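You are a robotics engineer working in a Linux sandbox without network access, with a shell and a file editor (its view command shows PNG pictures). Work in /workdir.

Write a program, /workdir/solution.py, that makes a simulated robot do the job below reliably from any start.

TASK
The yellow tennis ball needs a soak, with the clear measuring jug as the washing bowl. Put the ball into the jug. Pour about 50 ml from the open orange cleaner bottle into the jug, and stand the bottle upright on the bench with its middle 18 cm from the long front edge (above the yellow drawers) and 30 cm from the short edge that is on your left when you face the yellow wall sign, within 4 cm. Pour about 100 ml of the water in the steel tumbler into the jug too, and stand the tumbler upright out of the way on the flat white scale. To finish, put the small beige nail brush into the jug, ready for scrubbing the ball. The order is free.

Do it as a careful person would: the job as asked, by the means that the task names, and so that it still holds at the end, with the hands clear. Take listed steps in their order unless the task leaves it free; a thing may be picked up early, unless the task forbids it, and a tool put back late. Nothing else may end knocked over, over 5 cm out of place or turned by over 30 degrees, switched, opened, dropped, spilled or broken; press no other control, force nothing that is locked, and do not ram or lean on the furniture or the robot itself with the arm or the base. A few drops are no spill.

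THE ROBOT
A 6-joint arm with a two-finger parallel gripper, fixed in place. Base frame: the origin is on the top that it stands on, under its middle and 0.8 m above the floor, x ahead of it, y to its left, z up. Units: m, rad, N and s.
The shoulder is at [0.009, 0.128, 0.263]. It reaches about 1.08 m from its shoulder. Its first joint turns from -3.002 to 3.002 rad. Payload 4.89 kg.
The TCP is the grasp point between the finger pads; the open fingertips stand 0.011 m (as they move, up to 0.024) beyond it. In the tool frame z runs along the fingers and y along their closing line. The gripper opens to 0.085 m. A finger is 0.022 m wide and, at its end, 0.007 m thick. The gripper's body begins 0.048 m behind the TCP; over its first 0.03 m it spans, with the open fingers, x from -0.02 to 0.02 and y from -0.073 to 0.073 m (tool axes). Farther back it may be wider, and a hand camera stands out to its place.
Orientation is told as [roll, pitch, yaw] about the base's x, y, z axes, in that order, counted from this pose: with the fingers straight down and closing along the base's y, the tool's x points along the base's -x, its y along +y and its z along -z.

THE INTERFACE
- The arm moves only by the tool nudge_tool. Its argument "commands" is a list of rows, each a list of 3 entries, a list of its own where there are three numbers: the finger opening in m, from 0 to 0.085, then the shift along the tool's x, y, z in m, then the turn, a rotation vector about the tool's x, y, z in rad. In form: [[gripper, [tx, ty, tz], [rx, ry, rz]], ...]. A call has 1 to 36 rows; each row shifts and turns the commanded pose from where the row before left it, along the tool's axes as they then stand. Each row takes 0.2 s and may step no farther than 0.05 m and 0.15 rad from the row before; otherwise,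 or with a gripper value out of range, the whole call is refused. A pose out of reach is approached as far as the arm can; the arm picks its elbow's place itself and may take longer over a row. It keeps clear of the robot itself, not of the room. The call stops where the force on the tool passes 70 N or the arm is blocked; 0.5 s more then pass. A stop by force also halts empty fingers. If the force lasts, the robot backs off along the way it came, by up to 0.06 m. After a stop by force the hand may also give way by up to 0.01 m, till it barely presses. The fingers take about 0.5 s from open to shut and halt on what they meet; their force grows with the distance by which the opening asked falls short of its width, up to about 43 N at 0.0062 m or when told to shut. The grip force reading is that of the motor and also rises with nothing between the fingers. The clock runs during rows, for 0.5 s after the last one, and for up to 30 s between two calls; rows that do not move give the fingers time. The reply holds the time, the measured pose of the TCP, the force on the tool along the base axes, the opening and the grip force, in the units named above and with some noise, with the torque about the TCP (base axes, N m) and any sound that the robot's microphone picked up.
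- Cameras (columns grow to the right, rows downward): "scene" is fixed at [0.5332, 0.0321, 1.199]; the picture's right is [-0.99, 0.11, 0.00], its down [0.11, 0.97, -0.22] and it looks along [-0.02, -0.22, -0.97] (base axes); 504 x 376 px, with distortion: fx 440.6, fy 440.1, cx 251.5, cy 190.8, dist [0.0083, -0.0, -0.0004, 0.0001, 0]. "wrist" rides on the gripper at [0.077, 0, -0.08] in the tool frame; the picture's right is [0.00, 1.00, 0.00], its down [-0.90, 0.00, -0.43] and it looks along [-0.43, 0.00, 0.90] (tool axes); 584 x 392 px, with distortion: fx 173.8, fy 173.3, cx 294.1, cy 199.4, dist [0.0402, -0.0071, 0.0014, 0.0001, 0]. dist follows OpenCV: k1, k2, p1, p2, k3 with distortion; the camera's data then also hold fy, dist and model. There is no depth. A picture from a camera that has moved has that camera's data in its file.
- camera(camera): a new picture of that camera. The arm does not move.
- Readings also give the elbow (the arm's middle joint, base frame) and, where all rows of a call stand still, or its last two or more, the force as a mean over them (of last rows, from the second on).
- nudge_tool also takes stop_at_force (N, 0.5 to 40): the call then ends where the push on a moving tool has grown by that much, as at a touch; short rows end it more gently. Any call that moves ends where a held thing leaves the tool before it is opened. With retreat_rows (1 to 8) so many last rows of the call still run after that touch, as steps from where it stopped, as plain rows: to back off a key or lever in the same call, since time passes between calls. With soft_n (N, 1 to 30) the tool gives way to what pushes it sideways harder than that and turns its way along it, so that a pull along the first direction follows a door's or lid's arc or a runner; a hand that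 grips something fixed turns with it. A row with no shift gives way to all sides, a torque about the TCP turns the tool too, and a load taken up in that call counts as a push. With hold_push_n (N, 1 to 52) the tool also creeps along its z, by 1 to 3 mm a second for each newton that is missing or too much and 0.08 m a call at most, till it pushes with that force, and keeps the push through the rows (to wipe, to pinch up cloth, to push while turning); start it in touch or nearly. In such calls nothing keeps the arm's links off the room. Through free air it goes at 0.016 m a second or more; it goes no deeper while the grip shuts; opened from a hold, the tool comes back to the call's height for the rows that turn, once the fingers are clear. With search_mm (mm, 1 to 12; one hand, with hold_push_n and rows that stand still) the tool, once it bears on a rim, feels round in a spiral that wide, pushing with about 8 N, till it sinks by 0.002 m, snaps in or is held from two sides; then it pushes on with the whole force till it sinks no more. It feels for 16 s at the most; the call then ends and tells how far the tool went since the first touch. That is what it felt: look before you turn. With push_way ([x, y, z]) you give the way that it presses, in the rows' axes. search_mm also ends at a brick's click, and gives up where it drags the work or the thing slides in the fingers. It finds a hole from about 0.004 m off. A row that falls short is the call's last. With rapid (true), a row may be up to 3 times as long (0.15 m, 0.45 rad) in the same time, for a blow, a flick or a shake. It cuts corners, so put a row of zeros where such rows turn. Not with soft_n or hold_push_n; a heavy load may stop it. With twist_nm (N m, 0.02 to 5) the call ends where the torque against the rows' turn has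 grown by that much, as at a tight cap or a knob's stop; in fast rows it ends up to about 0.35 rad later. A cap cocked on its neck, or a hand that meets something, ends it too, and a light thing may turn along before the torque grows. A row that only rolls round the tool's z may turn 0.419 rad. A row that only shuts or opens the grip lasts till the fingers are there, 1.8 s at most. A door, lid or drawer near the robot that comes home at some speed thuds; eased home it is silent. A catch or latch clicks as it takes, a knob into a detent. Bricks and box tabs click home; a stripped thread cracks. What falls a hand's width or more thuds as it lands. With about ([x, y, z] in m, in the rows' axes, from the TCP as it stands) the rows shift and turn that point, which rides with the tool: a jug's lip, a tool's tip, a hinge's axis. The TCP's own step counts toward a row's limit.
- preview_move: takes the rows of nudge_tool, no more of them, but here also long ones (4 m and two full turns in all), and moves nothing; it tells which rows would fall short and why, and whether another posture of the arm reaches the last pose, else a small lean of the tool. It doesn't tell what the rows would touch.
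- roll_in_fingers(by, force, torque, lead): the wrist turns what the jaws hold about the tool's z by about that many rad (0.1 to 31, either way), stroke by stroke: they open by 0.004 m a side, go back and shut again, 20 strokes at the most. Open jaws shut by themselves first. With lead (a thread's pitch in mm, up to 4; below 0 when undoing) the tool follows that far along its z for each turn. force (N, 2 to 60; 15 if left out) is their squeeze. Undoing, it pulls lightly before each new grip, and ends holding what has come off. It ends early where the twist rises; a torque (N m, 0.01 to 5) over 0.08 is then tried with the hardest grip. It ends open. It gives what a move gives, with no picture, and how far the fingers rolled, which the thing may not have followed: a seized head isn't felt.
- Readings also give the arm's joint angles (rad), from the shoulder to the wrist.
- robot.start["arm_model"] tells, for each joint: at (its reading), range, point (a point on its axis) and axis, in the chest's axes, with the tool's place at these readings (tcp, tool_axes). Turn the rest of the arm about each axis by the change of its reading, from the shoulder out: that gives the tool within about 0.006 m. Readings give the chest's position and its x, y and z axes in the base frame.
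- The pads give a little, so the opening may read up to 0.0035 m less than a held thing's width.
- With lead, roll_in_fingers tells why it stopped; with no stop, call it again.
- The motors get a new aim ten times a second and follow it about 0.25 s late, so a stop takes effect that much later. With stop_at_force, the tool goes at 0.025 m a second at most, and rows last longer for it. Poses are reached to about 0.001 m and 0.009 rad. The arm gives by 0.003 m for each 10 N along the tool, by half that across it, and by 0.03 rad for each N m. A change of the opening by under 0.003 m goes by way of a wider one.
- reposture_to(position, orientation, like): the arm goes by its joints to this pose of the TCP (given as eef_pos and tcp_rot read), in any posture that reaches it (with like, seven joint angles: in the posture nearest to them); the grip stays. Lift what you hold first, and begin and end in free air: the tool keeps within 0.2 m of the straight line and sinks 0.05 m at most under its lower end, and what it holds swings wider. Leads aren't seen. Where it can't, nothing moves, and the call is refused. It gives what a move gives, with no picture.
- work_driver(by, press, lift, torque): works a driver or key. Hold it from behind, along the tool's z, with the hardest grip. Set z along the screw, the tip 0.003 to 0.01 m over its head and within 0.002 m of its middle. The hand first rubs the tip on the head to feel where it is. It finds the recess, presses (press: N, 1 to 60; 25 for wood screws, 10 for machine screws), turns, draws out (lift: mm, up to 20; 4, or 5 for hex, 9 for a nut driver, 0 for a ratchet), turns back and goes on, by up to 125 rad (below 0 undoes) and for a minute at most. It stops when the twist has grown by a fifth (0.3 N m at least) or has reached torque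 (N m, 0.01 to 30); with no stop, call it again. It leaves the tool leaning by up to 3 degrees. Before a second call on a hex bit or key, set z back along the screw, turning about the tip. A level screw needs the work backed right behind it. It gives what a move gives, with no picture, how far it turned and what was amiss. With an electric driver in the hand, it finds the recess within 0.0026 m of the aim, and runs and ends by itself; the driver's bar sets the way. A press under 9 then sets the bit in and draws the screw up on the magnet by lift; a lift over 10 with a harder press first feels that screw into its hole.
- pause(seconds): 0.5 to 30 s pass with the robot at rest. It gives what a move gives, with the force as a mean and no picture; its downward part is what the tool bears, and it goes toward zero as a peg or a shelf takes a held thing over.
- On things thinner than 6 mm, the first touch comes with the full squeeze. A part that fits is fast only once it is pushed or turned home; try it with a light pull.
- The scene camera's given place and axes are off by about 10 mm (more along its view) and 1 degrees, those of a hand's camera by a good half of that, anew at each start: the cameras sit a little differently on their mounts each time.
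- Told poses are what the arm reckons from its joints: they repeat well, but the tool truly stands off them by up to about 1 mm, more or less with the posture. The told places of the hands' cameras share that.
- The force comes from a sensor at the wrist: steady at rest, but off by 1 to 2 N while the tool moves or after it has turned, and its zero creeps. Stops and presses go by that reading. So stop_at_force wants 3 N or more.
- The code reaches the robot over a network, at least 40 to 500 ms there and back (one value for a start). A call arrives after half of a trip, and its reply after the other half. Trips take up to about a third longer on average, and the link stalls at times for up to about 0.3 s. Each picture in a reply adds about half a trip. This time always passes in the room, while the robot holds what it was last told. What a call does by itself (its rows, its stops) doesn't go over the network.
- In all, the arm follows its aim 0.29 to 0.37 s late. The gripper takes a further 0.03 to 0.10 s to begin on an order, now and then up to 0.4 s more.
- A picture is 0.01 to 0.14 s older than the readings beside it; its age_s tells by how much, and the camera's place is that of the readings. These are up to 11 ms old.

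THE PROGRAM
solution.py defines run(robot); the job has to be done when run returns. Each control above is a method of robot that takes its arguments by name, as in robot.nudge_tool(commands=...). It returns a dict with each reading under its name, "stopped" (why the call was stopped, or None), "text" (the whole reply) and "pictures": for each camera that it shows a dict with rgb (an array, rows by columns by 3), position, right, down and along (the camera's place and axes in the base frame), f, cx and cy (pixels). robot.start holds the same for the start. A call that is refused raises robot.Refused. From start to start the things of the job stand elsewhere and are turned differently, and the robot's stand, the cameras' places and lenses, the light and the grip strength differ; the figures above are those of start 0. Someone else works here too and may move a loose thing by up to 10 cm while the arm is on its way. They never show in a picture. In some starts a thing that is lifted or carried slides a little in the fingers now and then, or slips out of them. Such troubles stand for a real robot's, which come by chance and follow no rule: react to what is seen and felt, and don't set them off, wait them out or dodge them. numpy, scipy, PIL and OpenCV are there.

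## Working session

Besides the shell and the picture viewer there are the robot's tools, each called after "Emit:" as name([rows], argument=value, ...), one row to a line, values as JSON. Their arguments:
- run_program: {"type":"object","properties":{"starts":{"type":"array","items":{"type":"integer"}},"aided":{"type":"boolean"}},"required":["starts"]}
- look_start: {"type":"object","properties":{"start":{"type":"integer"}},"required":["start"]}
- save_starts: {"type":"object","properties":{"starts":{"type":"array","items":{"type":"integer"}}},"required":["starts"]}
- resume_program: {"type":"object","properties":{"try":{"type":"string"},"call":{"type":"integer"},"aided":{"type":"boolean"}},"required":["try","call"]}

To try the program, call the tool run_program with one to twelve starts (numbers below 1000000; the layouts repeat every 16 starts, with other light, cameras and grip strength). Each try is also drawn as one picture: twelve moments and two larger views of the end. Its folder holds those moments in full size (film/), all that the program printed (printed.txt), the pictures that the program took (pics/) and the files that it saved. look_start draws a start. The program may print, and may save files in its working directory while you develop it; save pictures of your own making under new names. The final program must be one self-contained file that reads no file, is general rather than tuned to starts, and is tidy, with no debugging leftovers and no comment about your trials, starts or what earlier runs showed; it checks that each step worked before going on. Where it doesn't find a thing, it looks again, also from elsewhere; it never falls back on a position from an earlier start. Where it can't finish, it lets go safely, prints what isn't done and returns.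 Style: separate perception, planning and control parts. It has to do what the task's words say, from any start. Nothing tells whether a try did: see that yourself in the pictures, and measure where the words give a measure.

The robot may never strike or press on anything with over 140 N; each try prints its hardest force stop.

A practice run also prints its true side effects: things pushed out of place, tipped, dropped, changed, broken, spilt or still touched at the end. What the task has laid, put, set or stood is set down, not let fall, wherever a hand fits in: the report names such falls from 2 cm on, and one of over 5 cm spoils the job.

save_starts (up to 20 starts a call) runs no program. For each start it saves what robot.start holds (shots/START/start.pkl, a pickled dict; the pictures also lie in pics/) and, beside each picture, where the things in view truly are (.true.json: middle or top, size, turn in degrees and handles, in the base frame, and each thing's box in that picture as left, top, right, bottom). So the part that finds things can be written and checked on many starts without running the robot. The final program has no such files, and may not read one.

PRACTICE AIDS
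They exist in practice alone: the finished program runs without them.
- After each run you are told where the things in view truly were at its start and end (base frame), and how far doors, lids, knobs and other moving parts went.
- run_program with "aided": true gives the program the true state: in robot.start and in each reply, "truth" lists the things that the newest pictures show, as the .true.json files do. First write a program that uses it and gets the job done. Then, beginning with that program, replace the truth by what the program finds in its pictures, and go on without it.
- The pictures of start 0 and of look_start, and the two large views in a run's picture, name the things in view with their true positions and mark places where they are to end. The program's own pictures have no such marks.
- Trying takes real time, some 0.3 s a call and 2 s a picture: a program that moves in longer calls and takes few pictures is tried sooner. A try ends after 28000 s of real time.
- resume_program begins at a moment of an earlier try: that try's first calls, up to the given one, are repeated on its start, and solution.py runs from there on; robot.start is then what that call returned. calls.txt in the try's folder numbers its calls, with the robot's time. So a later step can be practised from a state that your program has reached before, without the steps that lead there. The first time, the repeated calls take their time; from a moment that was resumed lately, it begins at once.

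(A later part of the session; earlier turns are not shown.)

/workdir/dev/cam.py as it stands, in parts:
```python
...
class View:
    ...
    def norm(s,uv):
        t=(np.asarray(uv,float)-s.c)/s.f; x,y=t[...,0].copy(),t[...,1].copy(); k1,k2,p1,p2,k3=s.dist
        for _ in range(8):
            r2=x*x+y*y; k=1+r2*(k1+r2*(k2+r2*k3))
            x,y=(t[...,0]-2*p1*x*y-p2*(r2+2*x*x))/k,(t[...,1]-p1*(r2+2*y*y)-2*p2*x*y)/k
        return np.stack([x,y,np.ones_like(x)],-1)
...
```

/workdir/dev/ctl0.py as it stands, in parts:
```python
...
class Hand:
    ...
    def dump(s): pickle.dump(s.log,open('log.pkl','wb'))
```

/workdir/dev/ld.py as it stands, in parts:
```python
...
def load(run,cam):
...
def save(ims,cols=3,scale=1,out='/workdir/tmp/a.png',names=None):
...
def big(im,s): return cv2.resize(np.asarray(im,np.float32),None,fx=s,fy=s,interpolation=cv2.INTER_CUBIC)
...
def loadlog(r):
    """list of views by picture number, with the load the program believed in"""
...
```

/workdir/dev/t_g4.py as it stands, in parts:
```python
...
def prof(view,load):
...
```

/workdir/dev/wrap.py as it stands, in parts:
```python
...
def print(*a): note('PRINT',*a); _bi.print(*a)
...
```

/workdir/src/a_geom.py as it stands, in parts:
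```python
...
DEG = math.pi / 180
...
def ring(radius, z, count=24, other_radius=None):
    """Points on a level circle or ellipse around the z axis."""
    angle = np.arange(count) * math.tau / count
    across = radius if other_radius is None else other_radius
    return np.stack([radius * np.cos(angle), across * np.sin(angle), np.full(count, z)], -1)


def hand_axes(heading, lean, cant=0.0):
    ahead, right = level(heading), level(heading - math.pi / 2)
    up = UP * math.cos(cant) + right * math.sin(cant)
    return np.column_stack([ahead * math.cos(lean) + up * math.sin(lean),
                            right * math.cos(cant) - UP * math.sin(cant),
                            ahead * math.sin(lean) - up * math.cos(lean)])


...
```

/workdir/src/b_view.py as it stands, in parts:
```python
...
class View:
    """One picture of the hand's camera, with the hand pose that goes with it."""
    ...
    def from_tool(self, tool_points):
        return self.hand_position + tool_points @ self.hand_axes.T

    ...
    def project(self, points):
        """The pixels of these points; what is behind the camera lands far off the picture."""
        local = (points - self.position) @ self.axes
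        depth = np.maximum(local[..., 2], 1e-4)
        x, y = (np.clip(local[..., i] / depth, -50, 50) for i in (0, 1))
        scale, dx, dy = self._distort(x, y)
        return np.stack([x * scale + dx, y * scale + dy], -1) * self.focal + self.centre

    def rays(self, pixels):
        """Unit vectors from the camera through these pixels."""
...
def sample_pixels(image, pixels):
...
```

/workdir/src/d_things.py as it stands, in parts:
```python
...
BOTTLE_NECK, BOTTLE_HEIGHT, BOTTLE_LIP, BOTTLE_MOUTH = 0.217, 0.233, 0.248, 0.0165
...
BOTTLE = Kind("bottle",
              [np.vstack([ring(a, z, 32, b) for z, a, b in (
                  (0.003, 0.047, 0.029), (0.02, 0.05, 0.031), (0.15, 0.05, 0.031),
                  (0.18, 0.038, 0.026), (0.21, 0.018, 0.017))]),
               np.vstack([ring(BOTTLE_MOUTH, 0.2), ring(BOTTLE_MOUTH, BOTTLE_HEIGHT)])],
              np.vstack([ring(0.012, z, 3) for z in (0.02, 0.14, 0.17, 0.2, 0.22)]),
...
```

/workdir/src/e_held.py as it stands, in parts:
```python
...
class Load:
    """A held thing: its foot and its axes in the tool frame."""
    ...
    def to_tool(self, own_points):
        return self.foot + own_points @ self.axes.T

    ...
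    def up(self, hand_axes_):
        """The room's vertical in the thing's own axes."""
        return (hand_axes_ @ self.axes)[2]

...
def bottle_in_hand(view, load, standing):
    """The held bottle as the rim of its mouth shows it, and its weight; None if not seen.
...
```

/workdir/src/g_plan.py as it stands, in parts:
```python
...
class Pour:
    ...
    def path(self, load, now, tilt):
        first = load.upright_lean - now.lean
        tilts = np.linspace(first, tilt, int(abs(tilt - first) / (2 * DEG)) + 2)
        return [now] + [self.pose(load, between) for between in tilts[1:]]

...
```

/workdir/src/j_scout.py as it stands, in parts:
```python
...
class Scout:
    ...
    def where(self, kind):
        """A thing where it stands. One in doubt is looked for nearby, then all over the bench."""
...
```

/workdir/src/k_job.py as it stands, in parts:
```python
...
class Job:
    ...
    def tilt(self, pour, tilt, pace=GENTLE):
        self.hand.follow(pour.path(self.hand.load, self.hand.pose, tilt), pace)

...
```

View /workdir/tmp/a.png

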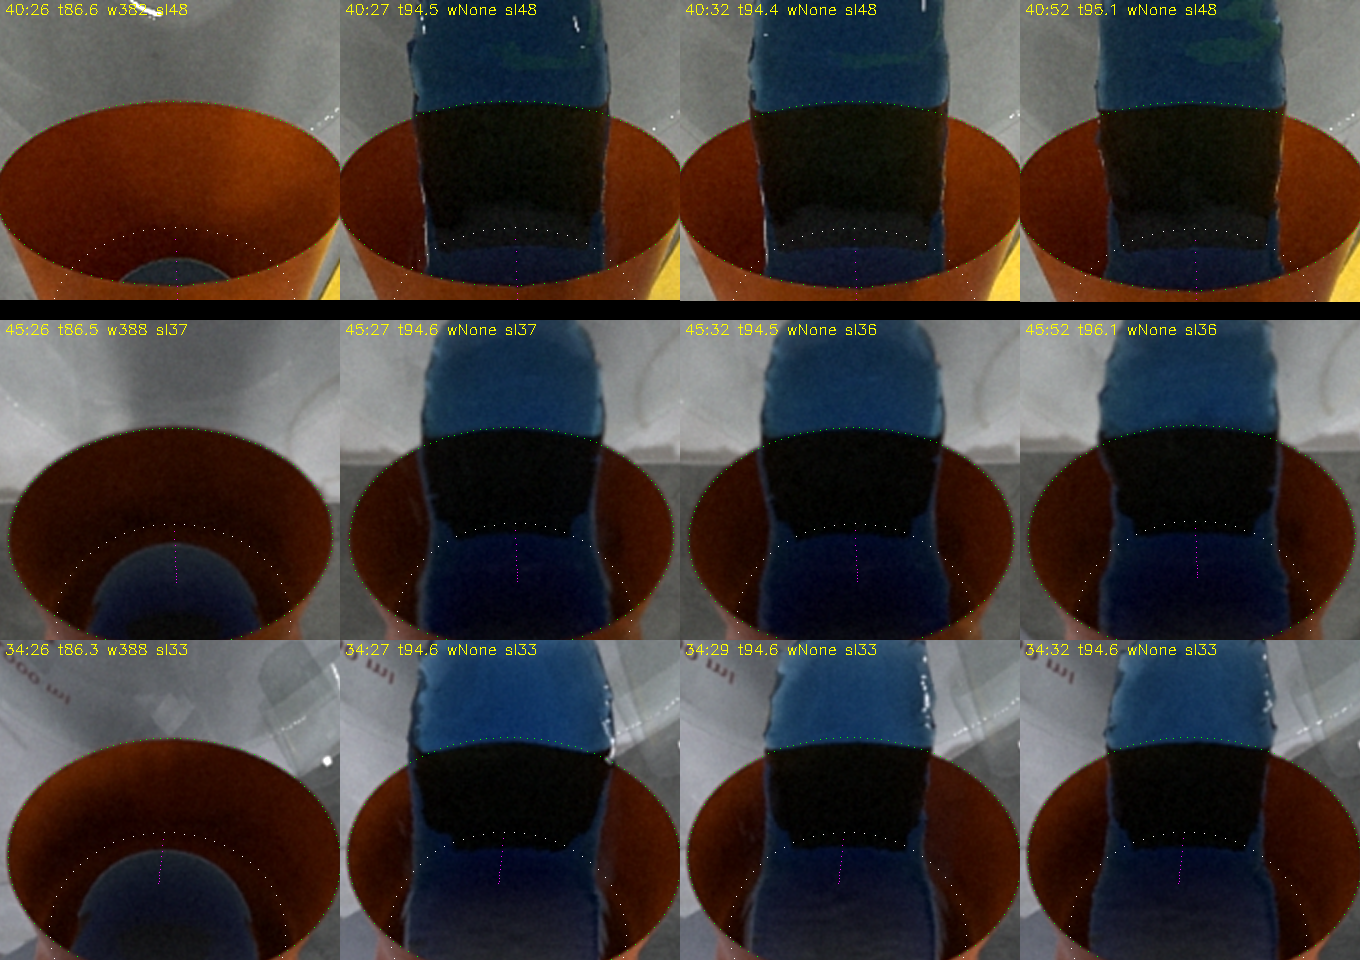

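```bash
cd /workdir; cat dev/disp.py; sed -n 1,25p dev/t_g7.py; R=$(for d in runs/02[2-8]_*; do [ -f $d/log.pkl ] && [ -f $d/cal.pkl ] && grep -q -i "cleaner\|bottle" $d/notes.txt && basename $d; done); echo $R; python3 dev/disp.py $R; python3 - <<'E'
import pickle
D=pickle.load(open('/workdir/tmp/tong.pkl','rb')); print(len(D),sorted({(n.split(':')[0] if ':' in n else n[:12],w) for n,w,*_ in D if w and w!=386}))
E
```

```text
exec(open('/workdir/dev/ld.py').read())
# rectified scale displays: the last picture that shows it, and all pictures tagged 'weigh'
ims=[];names=[]
for r in sys.argv[1:]:
    V,b=loadlog(r); C=pickle.load(open(f'/workdir/runs/{r}/cal.pkl','rb'))
    if len(C)>3: sc=Thing(SCALE,*C[3])
    else: sc=truething([v.truth for v in V if 'kitchen scale pan' in v.truth][-1],SCALE)
    y,x=np.meshgrid(np.arange(-.05,.05,.0007),np.arange(.065,.11,.0007)); P=sc.to_base(np.dstack([x,y,0*x+.018]))
    ok=[k for k,v in enumerate(V) if v.sees(P).mean()>.97 and v.depth(P).mean()<.55 and v.position[2]>.2]
    for k in [k for k in ok if V[k].tag=='weigh']+ok[-1:]:
        im=V[k].sample(V[k].rgb,P); ims.append(np.pad(im*200/np.percentile(im,90),((18,0),(0,4),(0,0)))); names.append('%s %s'%(r.replace('_start','/'),'bot' if V[k].tag=='weigh' else k))
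save(ims,8,names=names)
exec(open('/workdir/dev/ld.py').read())
L0=Load.taken(Thing(BOTTLE,np.array([0,0,0.])),Pose(np.array([0,0,.148]),0,58*DEG))
W={'018_start0':[386,360,322,263],'018_start10':[386,339,293,236],'018_start3':[386,373,360,316]}
D=[]
def add(n,w,v,L):
    if 79<L.tilt(v.hand_axes)/DEG<87.5:
        D.append((n,w,L.foot,L.axes,dict(v.__dict__,camera=None,clear=None,load=None,truth=None,rgb=v.rgb.astype(np.uint8))))
for run,w in W.items():
    V,T,b=loadrun(run); L=L0
    for c in range(3):
        for ab,ts in (('a',(80,84,86)),('b',(86,84,80))):
            for t in ts:
                v=V[f'c{c}{ab}{t}']; L,x=bottle_in_hand(v,L)
                if ab+str(t)!='b86': add(run[4:]+f' c{c}{ab}',w[c+(ab=='b')],v,L)
for r in (0,2,3,7):
    V,T,b=loadrun('015_start%d'%r); L=L0
    for k in ('60','70','78','82','85','87'):
        v=V['bottle'+k]; L,x=bottle_in_hand(v,L); add('015_%d a'%r,386,v,L)
for r in ['019_start2','019_start5','019_start13']+['022_start%d'%i for i in (13,8,12,3,10,15,6)]:
    V,b=loadlog(r); L=None; n=0; was=False
    for v in V:
        if not(v.load and v.load.kind is BOTTLE): L=None; continue
        M,x=bottle_in_hand(v,L or L0); L=M or L or L0; t=L.tilt(v.hand_axes)/DEG
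        if t>87.5: n+=not was; was=True; continue
        if not was: add(r+' %d'%n,386 if n==0 else 0,v,L)
022_start10 022_start12 022_start13 022_start15 022_start3 022_start6 022_start8 024_start1 024_start12 024_start4 024_start9 026_start13 027_start12 027_start13 027_start20 027_start23 027_start27 027_start30 028_start15 028_start17 028_start18 028_start20 028_start21 028_start24 028_start26 028_start9
113 [('start0 c0b', 360), ('start0 c1a', 360), ('start0 c1b', 322), ('start0 c2a', 322), ('start0 c2b', 263), ('start10 c0b', 339), ('start10 c1a', 339), ('start10 c1b', 293), ('start10 c2a', 293), ('start10 c2b', 236), ('start3 c0b', 373), ('start3 c1a', 373), ('start3 c1b', 360), ('start3 c2a', 360), ('start3 c2b', 316)]
```

View /workdir/tmp/a.png

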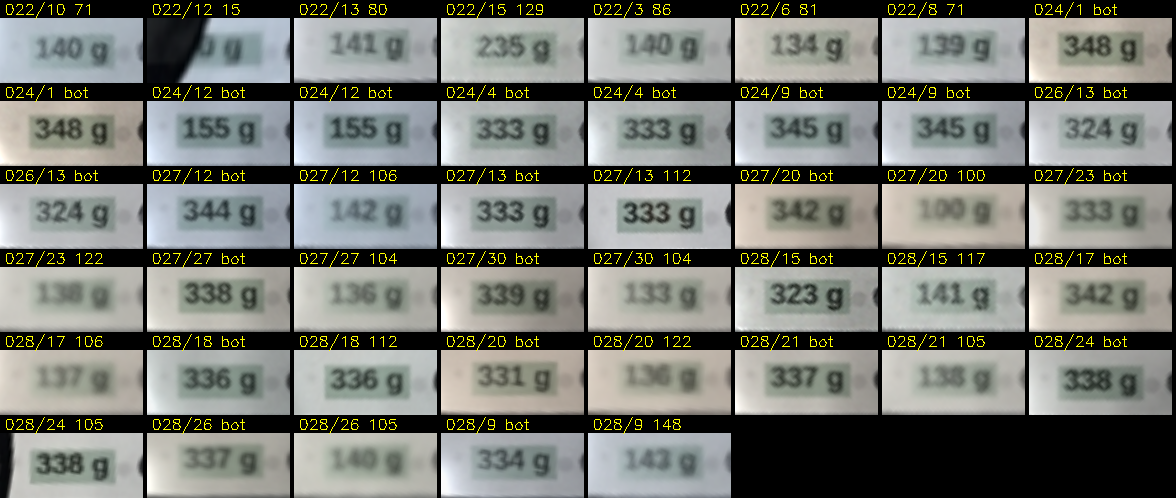

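```bash
cd /workdir; cat > dev/t_h0.py <<'E'
exec(open('/workdir/dev/ld.py').read())
W={'024_start1':348,'024_start4':333,'024_start9':345,'026_start13':324,'027_start12':344,'027_start13':333,'027_start20':342,'027_start23':333,'027_start27':338,'027_start30':339,'028_start15':323,'028_start17':342,'028_start18':336,'028_start20':331,'028_start21':337,'028_start24':338,'028_start26':337,'028_start9':334,'030_start33':330,'030_start35':314,'030_start38':322,'030_start42':330,'031_start40':329,'031_start47':326,'031_start43':336,'031_start44':333,'031_start45':323,'031_start51':344,'031_start36':331,'031_start34':0}
exec(open('/workdir/dev/weights.py').read())
import os
for r,w in W.items():
    f=f'/workdir/tmp/h_{r}.pkl'
    if os.path.exists(f): continue
    V,b=loadlog(r); n=0; was=False; D=[]; grip=0; held=False; steep=0
    for k,v in enumerate(V):
        if not(v.load and v.load.kind is BOTTLE): held=False; continue
        grip+=not held; held=True
        t=v.load.tilt(v.hand_axes)/DEG
        if t>90: n+=not was; steep=t if not was else max(steep,t); was=True; continue
        was=False
        if t>74:
            L,x=bottle_in_hand(v,v.load,False)
            if L: D.append([r,k,grip,n,steep,0,x,L.foot,L.axes,dict(v.__dict__,camera=None,clear=None,load=None,truth=None,rgb=v.rgb.astype(np.uint8))])
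    for d in D: d[5]=386 if d[3]==0 else w if d[3]==n else 0
    pickle.dump(D,open(f,'wb')); print(r,len(D),n,flush=True)
E
touch dev/weights.py; time python3 dev/t_h0.py | tr '\n' ';'; cat src/b_view.py
```

```text
024_start1 50 1;024_start4 50 1;024_start9 54 1;026_start13 0 0;027_start12 8 1;027_start13 8 1;027_start20 8 1;027_start23 16 3;027_start27 12 2;027_start30 12 2;028_start15 12 2;028_start17 12 2;028_start18 12 2;028_start20 16 3;028_start21 12 2;028_start24 12 2;028_start26 12 2;028_start9 12 2;030_start33 12 2;030_start35 16 2;030_start38 16 2;030_start42 12 2;031_start40 16 3;031_start47 20 2;031_start43 12 2;031_start44 12 2;031_start45 16 3;031_start51 8 1;031_start36 12 2;031_start34 8 1;

# ======================================================================================
# Perception: pictures
# ======================================================================================

def hand_hulls(opening):
    """Corner points, in the tool frame, of convex bodies that together hold the gripper."""
    def slab(half_x, outline):
        return np.array([[x, y, z] for x in (-half_x, half_x) for y, z in outline])

    pad = opening / 2
    tip = 0.025 - 0.014 * (opening / FULL_OPENING) ** 3
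    finger = slab(0.011, [(pad, tip), (pad + 0.008, tip), (pad + 0.015, tip - 0.04),
                          (pad, tip - 0.04)])
    outer_link = slab(0.014, [(pad + 0.002, tip - 0.04), (pad + 0.032, tip - 0.046),
                              (0.069, -0.078), (0.069, -0.094), (0.02, -0.094)])
    inner_link = slab(0.02, [(pad + 0.001, tip - 0.041), (pad + 0.014, tip - 0.041),
                             (0.02, -0.08), (0.006, -0.074)])
    palm = np.vstack([slab(0.02, [(-0.025, -0.051), (0.025, -0.051)]),
                      ring(0.039, -0.066, 12), ring(0.039, -0.14, 12)])
    sides = [finger, outer_link, inner_link]
    return sides + [hull * [1, -1, 1] for hull in sides] + [palm]


def told_place(picture):
    """The position and the axes of a picture's camera, as the robot tells them."""
    left, _, right = np.linalg.svd(np.column_stack(
        [picture["right"], picture["down"], picture["along"]]))
    return np.array(picture["position"], float), left @ right


class Camera:
    """The hand's camera. Its true place on the mount is found from the pictures."""

    def __init__(self, picture, hand_position, hand_axes_):
        position, axes = told_place(picture)
        self.hand_offset = (hand_position - position) @ axes  # the hand, in the camera's frame
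        self.hand_turn = axes.T @ hand_axes_
        self.mount_error = np.zeros(6)  # a shift and a turn along the camera's own axes
        self.bench_colour = np.full(3, 128, np.float32)


class View:
    """One picture of the hand's camera, with the hand pose that goes with it."""

    def __init__(self, picture, camera, opening):
        self.camera = camera
        self.rgb = np.asarray(picture["rgb"], np.float32)
        self.told_position, self.told_axes = told_place(picture)
        self.hand_position = self.told_position + self.told_axes @ camera.hand_offset
        self.hand_axes = self.told_axes @ camera.hand_turn
        self.focal = np.array([picture["f"], picture.get("fy", picture["f"])])
        self.centre = np.array([picture["cx"], picture["cy"]])
        self.distortion = np.array(picture.get("dist", np.zeros(5)), float)
        self.opening = opening
        self.update()

    def update(self):
        """Takes over the present estimate of the mount."""
        self.place(self.camera.mount_error)
        self.clear = self.uncovered(hand_hulls(self.opening))

    def place(self, mount_error):
        self.position = self.told_position + self.told_axes @ mount_error[:3]
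        self.axes = self.told_axes @ turn(mount_error[3:])

    def uncovered(self, tool_hulls, margin=5):
        """The pixels that these bodies, which ride with the tool, leave free."""
        covered = np.zeros(self.rgb.shape[:2], np.uint8)
        for hull in tool_hulls:
            pairs = np.linspace(hull[:, None], hull[None, :], 5).reshape(-1, 3)
            points = self.from_tool(pairs)
            points = points[self.depth(points) > 0.006]
            if len(points) > 2:
                outline = cv2.convexHull(np.round(self.project(points)).astype(np.int32))
                cv2.fillConvexPoly(covered, outline, 1)
        return cv2.dilate(covered, np.ones((2 * margin + 1,) * 2, np.uint8)) == 0

    def from_tool(self, tool_points):
        return self.hand_position + tool_points @ self.hand_axes.T

    def depth(self, points):
        return (points - self.position) @ self.axes[:, 2]

    def _distort(self, x, y):
        k1, k2, p1, p2, k3 = self.distortion
        r2 = np.minimum(x * x + y * y, 5.0)
        scale = 1 + r2 * (k1 + r2 * (k2 + r2 * k3))
        return (scale, 2 * p1 * x * y + p2 * (r2 + 2 * x * x),
                p1 * (r2 + 2 * y * y) + 2 * p2 * x * y)

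    def project(self, points):
        """The pixels of these points; what is behind the camera lands far off the picture."""
        local = (points - self.position) @ self.axes
        depth = np.maximum(local[..., 2], 1e-4)
        x, y = (np.clip(local[..., i] / depth, -50, 50) for i in (0, 1))
        scale, dx, dy = self._distort(x, y)
        return np.stack([x * scale + dx, y * scale + dy], -1) * self.focal + self.centre

    def rays(self, pixels):
        """Unit vectors from the camera through these pixels."""
        u, v = np.moveaxis((pixels - self.centre) / self.focal, -1, 0)
        x, y = u, v
        for _ in range(6):
            scale, dx, dy = self._distort(x, y)
            x, y = (u - dx) / scale, (v - dy) / scale
        rays = np.stack([x, y, np.ones_like(x)], -1) @ self.axes.T
        return rays / np.linalg.norm(rays, axis=-1, keepdims=True)

    def on_plane(self, pixels, z=0.0):
        """Where these pixels meet a level plane; rays that miss it end far away."""
        rays = self.rays(pixels)
        reach = (self.position[2] - z) / np.maximum(-rays[..., 2], 1e-3)
        return self.position + rays * reach[..., None]

    def all_pixels(self):
        return np.dstack(np.indices(self.clear.shape)[::-1]).astype(float)

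    def sample(self, image, points):
        """The values of an image of this view at these points, and 0 off the picture."""
        return sample_pixels(image, self.project(points))

    def sees(self, points):
        return self.sample(self.clear, points) > 0.99


def sample_pixels(image, pixels):
    flat = pixels.reshape(-1, 2).astype(np.float32)
    width = 1024
    padded = np.resize(flat, (-(-len(flat) // width), width, 2))
    values = cv2.remap(np.asarray(image, np.float32), padded, None, cv2.INTER_LINEAR)
    values = values.reshape((-1,) + image.shape[2:])[:len(flat)]
    return values.reshape(pixels.shape[:-1] + image.shape[2:])


def grid(low, high, step):
    """Points on the bench plane; the first index runs along x."""
    x, y = np.meshgrid(np.arange(low[0], high[0], step), np.arange(low[1], high[1], step),
                       indexing="ij")
    return np.dstack([x, y, np.zeros_like(x)])
real	1m27.195s
user	2m8.872s
sys	0m6.343s
```

```bash
cd /workdir; cat > dev/hd.py <<'E'
exec(open('/workdir/dev/ld.py').read())
from types import SimpleNamespace as NS
def hdata(pat='*'):
    for f in sorted(glob.glob(f'/workdir/tmp/h_{pat}.pkl')):
        for r,k,grip,n,steep,w,old,foot,axes,d in pickle.load(open(f,'rb')):
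            v=View.__new__(View); v.__dict__=d; v.rgb=v.rgb.astype(np.float32); L=Load(BOTTLE,foot,axes)
            cam=((v.position-v.hand_position)@v.hand_axes-L.foot)@L.axes
            yield NS(r=r.replace('_start','/'),k=k,grip=grip,n=n,steep=steep,w=w,old=old,L=L,v=v,t=L.tilt(v.hand_axes)/DEG,cam=cam,slant=math.atan2(-cam[0],cam[2]-BOTTLE_NECK)/DEG)
E
cat > dev/t_h1.py <<'E'
exec(open('/workdir/dev/hd.py').read())
ims=[];names=[];seen=set()
for d in hdata():
    if d.r[:3] in('024','030') or abs(d.t-84)>1 or not d.w or (d.r,d.w) in seen: continue
    seen.add((d.r,d.w)); v=d.v
    c=v.project(v.from_tool(d.L.to_tool(np.array([[.02,0,.19]]))))[0].astype(int)
    im=np.pad(v.rgb,((0,80),(0,0),(0,0)))[c[1]-40:c[1]+50,c[0]-75:c[0]+75]; ims.append(big(im*170/np.percentile(im.max(-1),70),1.5)); names.append('%s %d sl%.0f'%(d.r,d.w,d.slant))
save(ims,6,names=names)
E
python3 dev/t_h1.py
```

```text
(no output)
```

View /workdir/tmp/a.png

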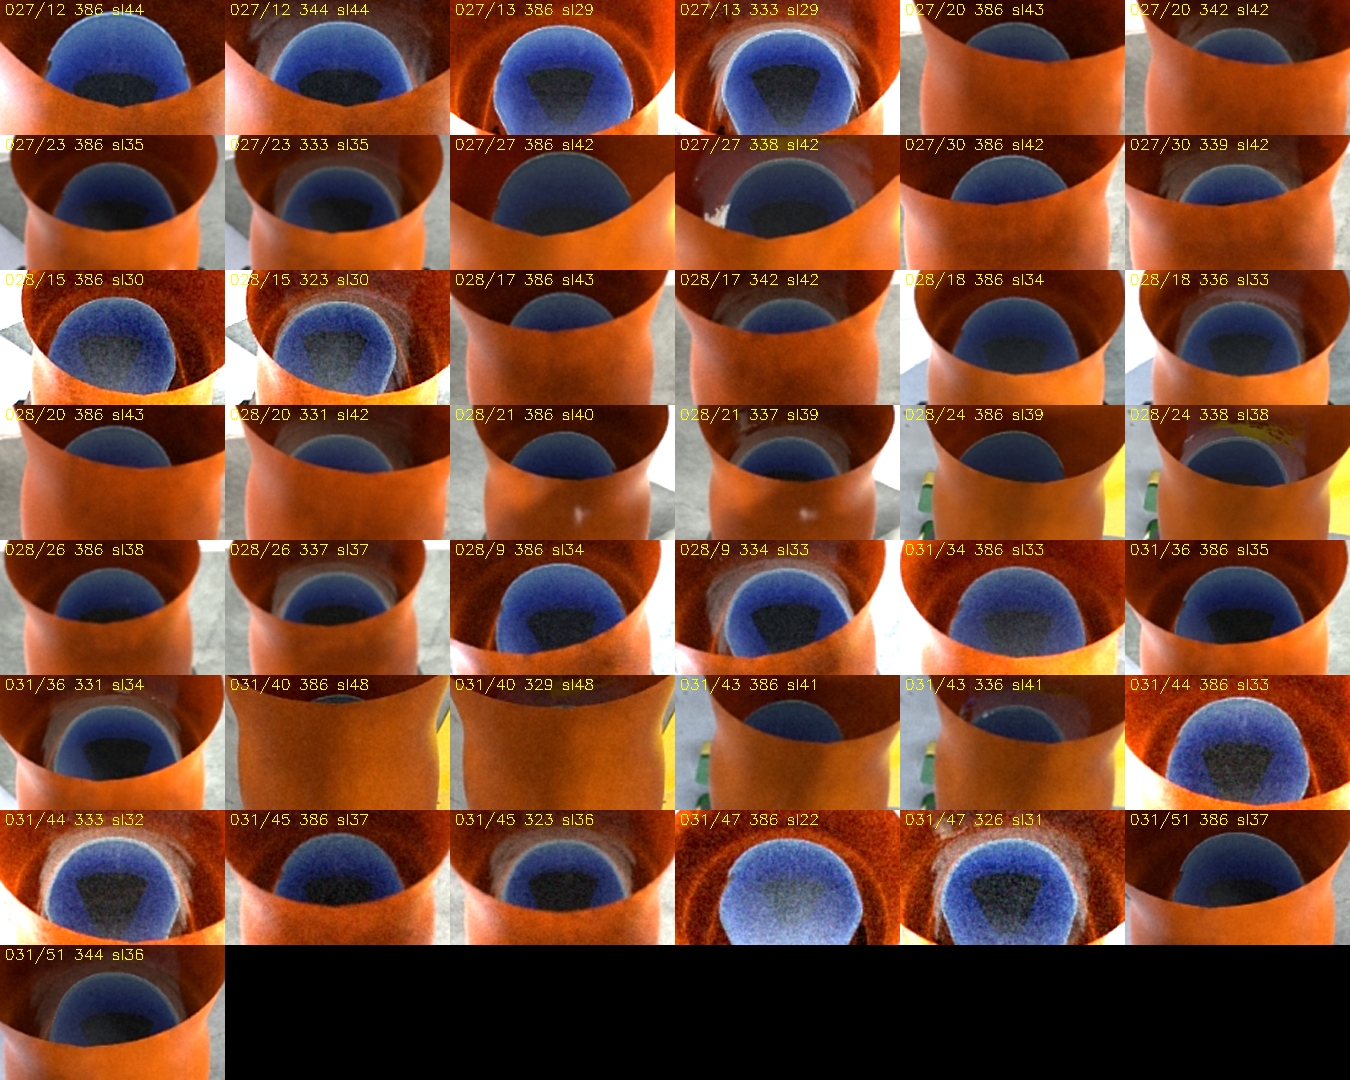

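```bash
cd /workdir; cat > dev/t_h2.py <<'E'
exec(open('/workdir/dev/hd.py').read())
out=[]
for d in hdata():
    v,L=d.v,d.L
    if not 75<d.t<88: continue
    rgb=cv2.GaussianBlur(v.rgb,(0,0),0.8); m=np.zeros(rgb.shape[:2],np.uint8)
    cv2.fillConvexPoly(m,(v.project(v.from_tool(L.to_tool(ring(BOTTLE_MOUTH-.0008,BOTTLE_HEIGHT,60))))+.5).astype(np.int32),1)
    blue=ndimage.binary_opening((rgb[...,2]>1.1*rgb[...,0])&(m>0),iterations=1).astype(np.uint8)
    cs,_=cv2.findContours(blue,cv2.RETR_EXTERNAL,cv2.CHAIN_APPROX_NONE)
    if not cs: continue
    c=cv2.convexHull(max(cs,key=cv2.contourArea))[:,0].astype(float); c=np.vstack([c,c[:1]])
    way=np.append(0,np.cumsum(np.linalg.norm(np.diff(c,axis=0),axis=1))); st=np.arange(0,way[-1],1.5)
    if len(st)<25: continue
    c=ndimage.gaussian_filter1d(np.column_stack([np.interp(st,way,c[:,i]) for i in (0,1)]),1.5,axis=0,mode='wrap')
    tg=np.roll(c,-2,0)-np.roll(c,2,0); nm=tg[:,::-1]*[1,-1]; nm/=np.linalg.norm(nm,axis=1,keepdims=True); nm*=np.sign(((c-c.mean(0))*nm).sum())
    ok=sample_pixels(ndimage.binary_erosion(m,iterations=3),c+2*nm)>.99
    off=np.arange(-7,7.01,.1); prof=sample_pixels(rgb,c[:,None]+off[:,None]*nm[:,None]); prof=ndimage.gaussian_filter1d(prof,1.5,axis=0,mode='wrap')
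    R={}
    sl=ndimage.gaussian_filter1d(prof,5,axis=1,order=1); mid=np.abs(off)<3.5
    R['b']=off[np.argmin(sl[...,2]*mid,1)]; R['br']=off[np.argmin((sl[...,2]-sl[...,0])*mid,1)]
    ch=(prof[...,2]-prof[...,0])/(prof[...,2]+prof[...,0]+4); R['ch']=off[np.argmin(ndimage.gaussian_filter1d(ch,5,axis=1,order=1)*mid,1)]
    R['z']=off[np.argmax((ch<0.0)&(off>-3.5),1)]; R['z1']=off[np.argmax((ch<0.08)&(off>-3.5),1)]
    if ok.sum()<15: continue
    d.rays={k:v.rays((c+o[:,None]*nm)[ok])@v.hand_axes@L.axes for k,o in R.items()}; d.up=L.up(v.hand_axes); d.v=d.L=None
    out.append(d)
pickle.dump(out,open('/workdir/tmp/arcs.pkl','wb')); print(len(out))
E
time python3 dev/t_h2.py
cat > dev/t_h3.py <<'E'
import pickle,sys,numpy as np
from scipy import optimize
D=pickle.load(open('/workdir/tmp/arcs.pkl','rb'))
# level e: how far the surface lies under the axis at z=0.2 (along up)
def levels(d,key,p):
    a0,ka,b0,kb,qa,qb=p[:6]; R=d.rays[key]; lo=np.full(len(R),.005); hi=np.full(len(R),.05)
    def pts(e): return d.cam+R*((-e-(d.cam-[0,0,.2])@d.up)/(R@d.up))[:,None]
    for _ in range(22):
        e=(lo+hi)/2; P=pts(e); u=.2-P[:,2]
        g=(P[:,0]/np.maximum(a0+ka*u+qa*u*u,.01))**2+(P[:,1]/np.maximum(b0+kb*u+qb*u*u,.01))**2>1
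        hi=np.where(g,e,hi); lo=np.where(g,lo,e)
    return e,P
P0=np.array([.0256,.541,.019,.28,0,0])
if __name__=='__main__':
    import cv2
    im=np.zeros((800,1300,3),np.uint8)
    for d in D:
        if d.r[:3]=='030' or not d.w or (d.r[:3]=='024' and d.k%4): continue
        e,P=levels(d,'b',P0); k=np.abs(P[:,1])<.004
        if not k.any(): continue
        for y,x in zip(P[:,1],e-np.median(e[k])):
            q=(int(400-x*1e5),int(650+y*3e4))
            if 0<=q[0]<800 and 0<=q[1]<1300: im[q]=(80,255,80) if d.n==0 else (80,80,255)
    im[::100]=np.maximum(im[::100],50); cv2.imwrite('/workdir/tmp/a.png',im)
E
python3 dev/t_h3.py
```

```text
440
real	0m4.581s
user	0m4.331s
sys	0m0.351s
```

View /workdir/tmp/a.png

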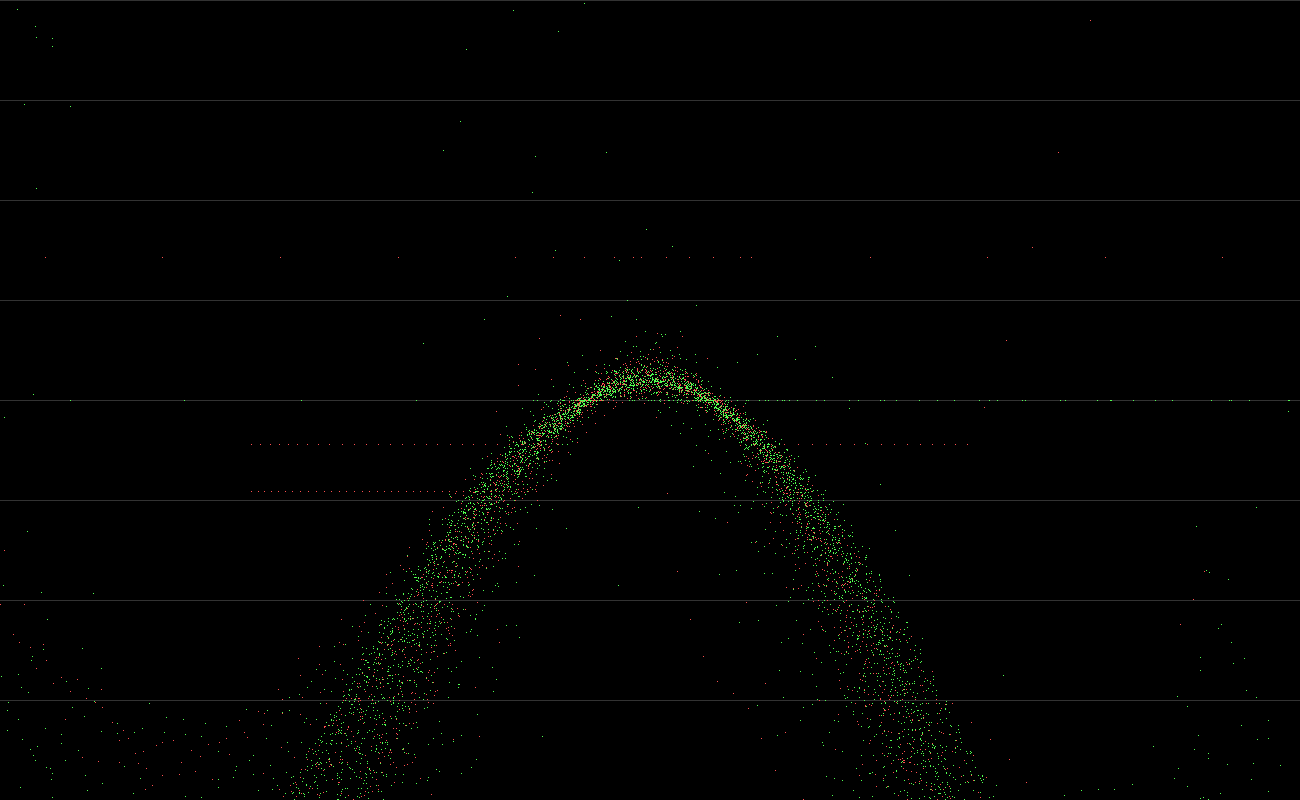

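```bash
cd /workdir; cat > dev/t_h4.py <<'E'
exec(open('/workdir/dev/t_h3.py').read().split("if __name__")[0])
K=[d for d in D if d.r[:3]!='030' and d.w and 79<d.t and (d.r[:3]!='024' or d.k%4==0)]
def pack(K,key,step=2):
    idx=np.concatenate([np.full(len(d.rays[key][::step]),i) for i,d in enumerate(K)])
    return idx,np.vstack([d.rays[key][::step] for d in K]),np.array([d.cam for d in K])[idx],np.array([d.up for d in K])[idx]
def lev(S,p):
    idx,R,cam,up=S; a0,ka,b0,kb,qa,qb=p; e=np.full(len(R),.024)
    def g(e):
        P=cam+R*((-e-((cam-[0,0,.2])*up).sum(1))/(R*up).sum(1))[:,None]; u=.2-P[:,2]
        return np.hypot(P[:,0]/np.maximum(a0+ka*u+qa*u*u,.01),P[:,1]/np.maximum(b0+kb*u+qb*u*u,.01))-1,P
    for _ in range(7):
        f,P=g(e); s=(g(e+1e-5)[0]-f)/1e-5; e=np.clip(e-f/np.maximum(s,3),.005,.06)
    return e,P,s
def epred(q,w,t): return (q[0]+q[1]*(t-84)+q[2]*(w-360)+q[3]*(t-84)*(w-360))/1e3
if __name__=='__main__':
  for key in sys.argv[1:]:
    S=pack(K,key); idx=S[0]; w=np.array([d.w for d in K]); t=np.array([d.t for d in K]); runs=sorted({(d.r,d.grip) for d in K}); ri=np.array([runs.index((d.r,d.grip)) for d in K])
    def res(x):
        e,P,s=lev(S,np.r_[x[:4],0,0]); r=(e-epred(x[4:],w,t)[idx])*1e3*np.clip(s,0,30)/20
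        m=np.array([np.median(r[ri[idx]==i]) for i in range(len(runs))]); return r-.6*m[ri[idx]]
    x=optimize.least_squares(res,[.0256,.541,.0256,.541,26,-1.1,-.057,0],loss='cauchy',f_scale=.2,x_scale=[.001,.02,.001,.02,1,.05,.005,.001]).x
    print(key,x.round(5).tolist()); e,P,s=lev(S,np.r_[x[:4],0,0]); print('point rms',np.median(np.abs(res(x)))*1.48)
    q=x[4:]; E=np.array([np.median(e[idx==i]) for i in range(len(K))])*1e3; W=360+(E-q[0]-q[1]*(t-84))/(q[2]+q[3]*(t-84))
    A=[]
    for i,(r,g) in enumerate(runs):
        a,b=(ri==i)&(w==386),(ri==i)&(w!=386); old=np.array([d.old or np.nan for d in K])-w
        if key==sys.argv[1]: print(r,'sl%.0f'%K[np.argmax(ri==i)].slant,(W-w)[a].round(),(W-w)[b].round(),'| old',old[a].round(),old[b].round())
        if a.any() and b.any(): A.append([np.median((W-w)[a]),np.median((W-w)[b]),np.nanmedian(old[a]),np.nanmedian(old[b])])
    A=np.array(A); print('before sd %.1f after sd %.1f diff sd %.1f mean %.1f | old %.1f %.1f %.1f'%(A[:,0].std(),A[:,1].std(),(A[:,0]-A[:,1]).std(),(A[:,0]-A[:,1]).mean(),np.nanstd(A[:,2]),np.nanstd(A[:,3]),np.nanstd(A[:,2]-A[:,3])))
E
time python3 -W ignore dev/t_h4.py b br ch z z1
```

```text
b [0.11814, 5.15806, 0.08775, 3.85086, 60.0, 0.0, 0.0, 0.0]
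point rms 0.0
024/1 sl-10 [-40.] [] | old [nan] []
024/1 sl26 [-21.] [] | old [nan] []
024/1 sl39 [-27.] [] | old [-1.] []
024/1 sl27 [-34. -28.] [] | old [nan nan] []
024/1 sl17 [-46. -28.] [10.] | old [nan nan] [nan]
024/1 sl40 [] [10.] | old [] [nan]
024/1 sl5 [] [-170.] | old [] [nan]
024/1 sl30 [] [10.] | old [] [-10.]
024/4 sl16 [-39.] [] | old [nan] []
024/4 sl31 [-16.] [] | old [-1.] []
024/4 sl47 [-26.] [] | old [4.] []
024/4 sl21 [-33. -28.] [] | old [nan nan] []
024/4 sl20 [-39. -28.] [25.] | old [nan nan] [nan]
024/4 sl40 [] [25.] | old [] [1.]
024/4 sl13 [] [6.] | old [] [nan]
024/4 sl30 [] [20.] | old [] [-4.]
024/9 sl-3 [-38.] [] | old [nan] []
024/9 sl26 [-27.] [] | old [nan] []
024/9 sl49 [-28.] [] | old [nan] []
024/9 sl-9 [6.] [] | old [nan] []
024/9 sl21 [-34. -28.] [-22.] | old [nan nan] [nan]
024/9 sl37 [] [-14.] | old [] [-4.]
024/9 sl13 [] [13.] | old [] [nan]
024/9 sl33 [] [-56.] | old [] [-12.]
027/12 sl44 [-39. -23. -27. -27.] [ 21. 658.   7.] | old [-3.  3.  5.  4.] [-0. -2. -6.]
027/13 sl30 [-46. -22. -28. -28.] [ 29. -41.  17.] | old [-10. -10.  -4.  -8.] [-4. -7. -0.]
027/20 sl43 [-41. -19. -27. -27.] [ 22. -50.   9.] | old [-3. -2.  7.  7.] [-1. -4. -8.]
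027/23 sl35 [-40. -18. -27. -27.] [30.  3. 17.] | old [5. 4. 2. 2.] [ 0. 11.  1.]
027/27 sl42 [-43. -22. -27. -27.] [26. -7. 12.] | old [ 0. -1.  1.  1.] [ 3.  1. -2.]
027/30 sl42 [-41. -23. -27. -28.] [   28. -1031.    11.] | old [-3. -0.  2.  2.] [-5. -2. -4.]
028/15 sl30 [-66. -23. -27. -28.] [ 39. -66.  26.] | old [-12.  -9. -14.  nan] [-7. -0.  3.]
028/17 sl43 [-44. -23. -27. -27.] [  21. -263.    8.] | old [2. 2. 2. 2.] [ 4. -1. -2.]
028/18 sl34 [-43. -24. -27. -27.] [ 27. -75.  14.] | old [-5. -2. -2. -2.] [ 2. -8.  0.]
028/20 sl43 [-38. -23. -27. -27.] [33.  3. 19.] | old [-2. -1. -1. -1.] [-2. -1. -4.]
028/21 sl40 [-39. -24. -27. -27.] [ 28. -57.  13.] | old [4. 1. 6. 4.] [ 4. -1.  3.]
028/24 sl39 [-40. -22. -27. -28.] [ 26. -20.  13.] | old [-4.  1.  1.  4.] [ 1. -2. -5.]
028/26 sl38 [-44. -22. -27. -28.] [ 26. -54.  13.] | old [2. 0. 1. 1.] [2. 8. 7.]
028/9 sl34 [-41. -24. -27. -28.] [ 29. -40.  17.] | old [-0.  0. -1.  0.] [-1. -5.  7.]
031/34 sl33 [-46. -18. -27. -28.] [] | old [-12.  -9.   2.   2.] []
031/36 sl35 [-47. -22. -28. -28.] [34. 73. 20.] | old [-4. -5. -2. -4.] [2. 2. 6.]
031/40 sl48 [-27. -28.] [] | old [-7. -4.] []
031/43 sl41 [-44. -21. -28. -28.] [ 27. -23.  13.] | old [-2.  1.  0.  0.] [ 3. -5.  4.]
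031/44 sl33 [-43. -25. -28. -28.] [29. 73. 16.] | old [-1. -6. -6. nan] [-2.  4.  3.]
031/45 sl37 [-44. -24. -27. -28.] [ 40. 145.  27.] | old [11.  5. -4.  2.] [ 6.  9. 12.]
031/47 sl22 [-44. -23. -28.] [] | old [nan nan nan] []
031/47 sl25 [-46. -24. -27.] [] | old [nan nan nan] []
031/47 sl31 [-45. -22. -28. -28.] [ 37. -14.  23.] | old [-0. -4. -0. -4.] [-1.  4.  9.]
031/51 sl37 [-42. -22. -28. -28.] [ 19. 219.   6.] | old [-4. -4.  2.  0.] [-2. -3. -4.]
before sd 2.3 after sd 11.5 diff sd 11.2 mean -44.9 | old 4.1 3.5 4.9
br [0.10532, 4.60851, 0.06112, 3.34003, 60.0, -0.0, 0.0, 0.0]
point rms 0.0
before sd 22.0 after sd 76.2 diff sd 78.7 mean 4.4 | old 4.1 3.5 4.9
ch [0.02986, 1.02134, 0.02046, 0.59976, 50.59982, -4.29286, -0.40878, -0.19487]
point rms 0.0028629070535382798
before sd 18.6 after sd 6.7 diff sd 22.2 mean -34.4 | old 4.1 3.5 4.9
z [0.0288, 0.95784, 0.02017, 0.6054, 50.49795, -4.44945, -0.39647, -0.1943]
point rms 0.016096489791859687
before sd 20.1 after sd 6.6 diff sd 23.4 mean -33.1 | old 4.1 3.5 4.9
z1 [0.02737, 0.84947, 0.01964, 0.57974, 44.1956, -3.63622, -0.43906, -0.0943]
point rms 0.17956438580659156
before sd 24.2 after sd 10.4 diff sd 23.2 mean -17.9 | old 4.1 3.5 4.9
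real	0m11.474s
user	0m22.192s
sys	0m0.119s
```

```bash
cd /workdir; cat > dev/t_h4.py <<'E'
exec(open('/workdir/dev/t_h3.py').read().split("if __name__")[0])
K=[d for d in D if d.r[:3] not in('030','024') and d.w and 79<d.t]
def pack(K,key,step=2):
    idx=np.concatenate([np.full(len(d.rays[key][::step]),i) for i,d in enumerate(K)])
    return idx,np.vstack([d.rays[key][::step] for d in K]),np.array([d.cam for d in K])[idx],np.array([d.up for d in K])[idx]
def pxres(S,p,e,dy=0):
    idx,R,cam,up=S; a0,ka,b0,kb,qa,qb=p
    def g(R):
        P=cam+R*((-e-((cam-[0,0,.2])*up).sum(1))/(R*up).sum(1))[:,None]; u=.2-P[:,2]
        a=a0+ka*u+qa*u*u; b=b0+kb*u+qb*u*u
        return np.hypot(P[:,0],(P[:,1]-dy)*a/np.maximum(b,.005))-a
    f=g(R); return f/np.sqrt(sum((g(R+1e-4*np.eye(3)[i])-f)**2 for i in range(3)))*1e-4*174
def epred(q,w,t): return (q[0]+q[1]*(t-84)+q[2]*(w-360)+q[3]*(t-84)*(w-360))/1e3
if __name__=='__main__':
  for key in sys.argv[1:]:
    S=pack(K,key); idx=S[0]; w=np.array([d.w for d in K]); t=np.array([d.t for d in K]); runs=sorted({(d.r,d.grip) for d in K}); ri=np.array([runs.index((d.r,d.grip)) for d in K]); n=len(runs)
    def res(x): return np.r_[pxres(S,x[:6],(epred(x[6:10],w,t)+x[10:10+n][ri]/1e3)[idx],x[10+n:][ri][idx]/1e3),x[10:10+n]*3,x[10+n:]*.5,(x[:2]-[.0256,.541])/[.002,.05],x[4:6]/3]
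    x=optimize.least_squares(res,np.r_[.0256,.541,.0256,.541,0,0,26,-1.3,-.067,0,np.zeros(2*n)],loss='soft_l1',f_scale=.3,x_scale=np.r_[.001,.02,.001,.02,1,1,1,.05,.005,.001,np.ones(2*n)*.3],max_nfev=40).x
    print(key,x[:10].round(5).tolist(),'point rms %.2f'%(np.median(np.abs(res(x)))*1.48),'dy sd %.2f'%x[10+n:].std())
    W=[]
    for i,d in enumerate(K):
        s=pack([d],key,1); W.append(optimize.least_squares(lambda y:np.r_[pxres(s,x[:6],epred(x[6:10],y[0],d.t),y[1]/1e3),y[1]*.5],[d.w,0],loss='soft_l1',f_scale=.3).x[0])
    W=np.array(W); A=[]
    for i,(r,g) in enumerate(runs):
        a,b=(ri==i)&(w==386),(ri==i)&(w!=386); old=np.array([d.old or np.nan for d in K])-w
        if key==sys.argv[1]: print(r,'sl%.0f'%K[np.argmax(ri==i)].slant,(W-w)[a].round(),(W-w)[b].round(),'| old',old[a].round(),old[b].round())
        if a.any() and b.any(): A.append([np.median((W-w)[a]),np.median((W-w)[b]),np.nanmedian(old[a]),np.nanmedian(old[b])])
    A=np.array(A); print('before sd %.1f after sd %.1f diff sd %.1f mean %.1f | old %.1f %.1f %.1f'%(A[:,0].std(),A[:,1].std(),(A[:,0]-A[:,1]).std(),(A[:,0]-A[:,1]).mean(),np.nanstd(A[:,2]),np.nanstd(A[:,3]),np.nanstd(A[:,2]-A[:,3])))
E
time python3 -W ignore dev/t_h4.py b br ch z z1
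```

```text
b [0.02531, 0.58116, 0.024, 0.17306, 6.11937, -0.9574, 24.7866, -1.5688, -0.06527, 0.01225] point rms 0.46 dy sd 0.57
027/12 sl44 [-5.  5.  7.  7.] [-1. -1. -9.] | old [-3.  3.  5.  4.] [-0. -2. -6.]
027/13 sl30 [-4. -2. -6. -9.] [-6. -2. -7.] | old [-10. -10.  -4.  -8.] [-4. -7. -0.]
027/20 sl43 [-3.  1.  8. 12.] [ -1.  -2. -16.] | old [-3. -2.  7.  7.] [-1. -4. -8.]
027/23 sl35 [4. 7. 1. 0.] [ 5. 11. 12.] | old [5. 4. 2. 2.] [ 0. 11.  1.]
027/27 sl42 [-1.  3.  1.  2.] [1. 4. 1.] | old [ 0. -1.  1.  1.] [ 3.  1. -2.]
027/30 sl42 [-3.  4.  3.  4.] [-1.  1. -4.] | old [-3. -0.  2.  2.] [-5. -2. -4.]
028/15 sl30 [ -4.  -2. -13. -27.] [-4.  2. -3.] | old [-12.  -9. -14.  nan] [-7. -0.  3.]
028/17 sl43 [1. 4. 4. 4.] [ 2.  2. -1.] | old [2. 2. 2. 2.] [ 4. -1. -2.]
028/18 sl34 [ 0.  2. -2. -2.] [1. 7. 7.] | old [-5. -2. -2. -2.] [ 2. -8.  0.]
028/20 sl43 [-5.  2.  1.  1.] [-5. -3. -7.] | old [-2. -1. -1. -1.] [-2. -1. -4.]
028/21 sl40 [0. 6. 8. 8.] [ 2.  4. -4.] | old [4. 1. 6. 4.] [ 4. -1.  3.]
028/24 sl39 [-4.  2.  3.  5.] [-0. -3. -8.] | old [-4.  1.  1.  4.] [ 1. -2. -5.]
028/26 sl38 [ 1.  4.  1. -1.] [3. 9. 5.] | old [2. 0. 1. 1.] [2. 8. 7.]
028/9 sl34 [ 1.  4.  2. -0.] [5. 8. 3.] | old [-0.  0. -1.  0.] [-1. -5.  7.]
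031/34 sl33 [-7. -2.  3.  3.] [] | old [-12.  -9.   2.   2.] []
031/36 sl35 [  1.   2.  -0. -11.] [3. 6. 6.] | old [-4. -5. -2. -4.] [2. 2. 6.]
031/40 sl48 [-11. -14.] [] | old [-7. -4.] []
031/43 sl41 [-1.  4. -0. -1.] [-2. -0.  6.] | old [-2.  1.  0.  0.] [ 3. -5.  4.]
031/44 sl33 [ -2.  -0.  -8. -20.] [-5.  4.  3.] | old [-1. -6. -6. nan] [-2.  4.  3.]
031/45 sl37 [ 6.  7. -1. -3.] [ 8. 17. 15.] | old [11.  5. -4.  2.] [ 6.  9. 12.]
031/47 sl22 [-13.  -3.  -6.] [] | old [nan nan nan] []
031/47 sl25 [ -8.  -6. -10.] [] | old [nan nan nan] []
031/47 sl31 [ -2.  -1.  -5. -10.] [ -8.  -6. -10.] | old [-0. -4. -0. -4.] [-1.  4.  9.]
031/51 sl37 [-4.  1.  1.  1.] [-3. -1. -3.] | old [-4. -4.  2.  0.] [-2. -3. -4.]
before sd 3.7 after sd 5.7 diff sd 5.8 mean -0.4 | old 4.1 3.5 4.9
br [0.02508, 0.55904, 0.02398, 0.16531, 4.84522, -0.8753, 24.62716, -1.42731, -0.0666, 0.0084] point rms 0.46 dy sd 0.54
before sd 3.4 after sd 4.2 diff sd 4.8 mean -0.2 | old 4.1 3.5 4.9
ch [0.02525, 0.57744, 0.02395, 0.18174, 3.96729, -1.02085, 24.11716, -1.37182, -0.07574, 0.00733] point rms 0.47 dy sd 0.54
before sd 2.8 after sd 8.8 diff sd 8.1 mean 1.7 | old 4.1 3.5 4.9
z [0.02489, 0.564, 0.02367, 0.16961, 5.31472, -0.8953, 24.66358, -1.53129, -0.0612, 0.00996] point rms 0.48 dy sd 0.54
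before sd 7.0 after sd 7.8 diff sd 8.2 mean -0.2 | old 4.1 3.5 4.9
z1 [0.02474, 0.5431, 0.02378, 0.16205, 5.24193, -0.87085, 25.23512, -1.45453, -0.0698, 0.0083] point rms 0.49 dy sd 0.56
before sd 6.4 after sd 9.1 diff sd 7.8 mean 0.3 | old 4.1 3.5 4.9
real	0m11.525s
user	0m19.300s
sys	0m0.112s
```

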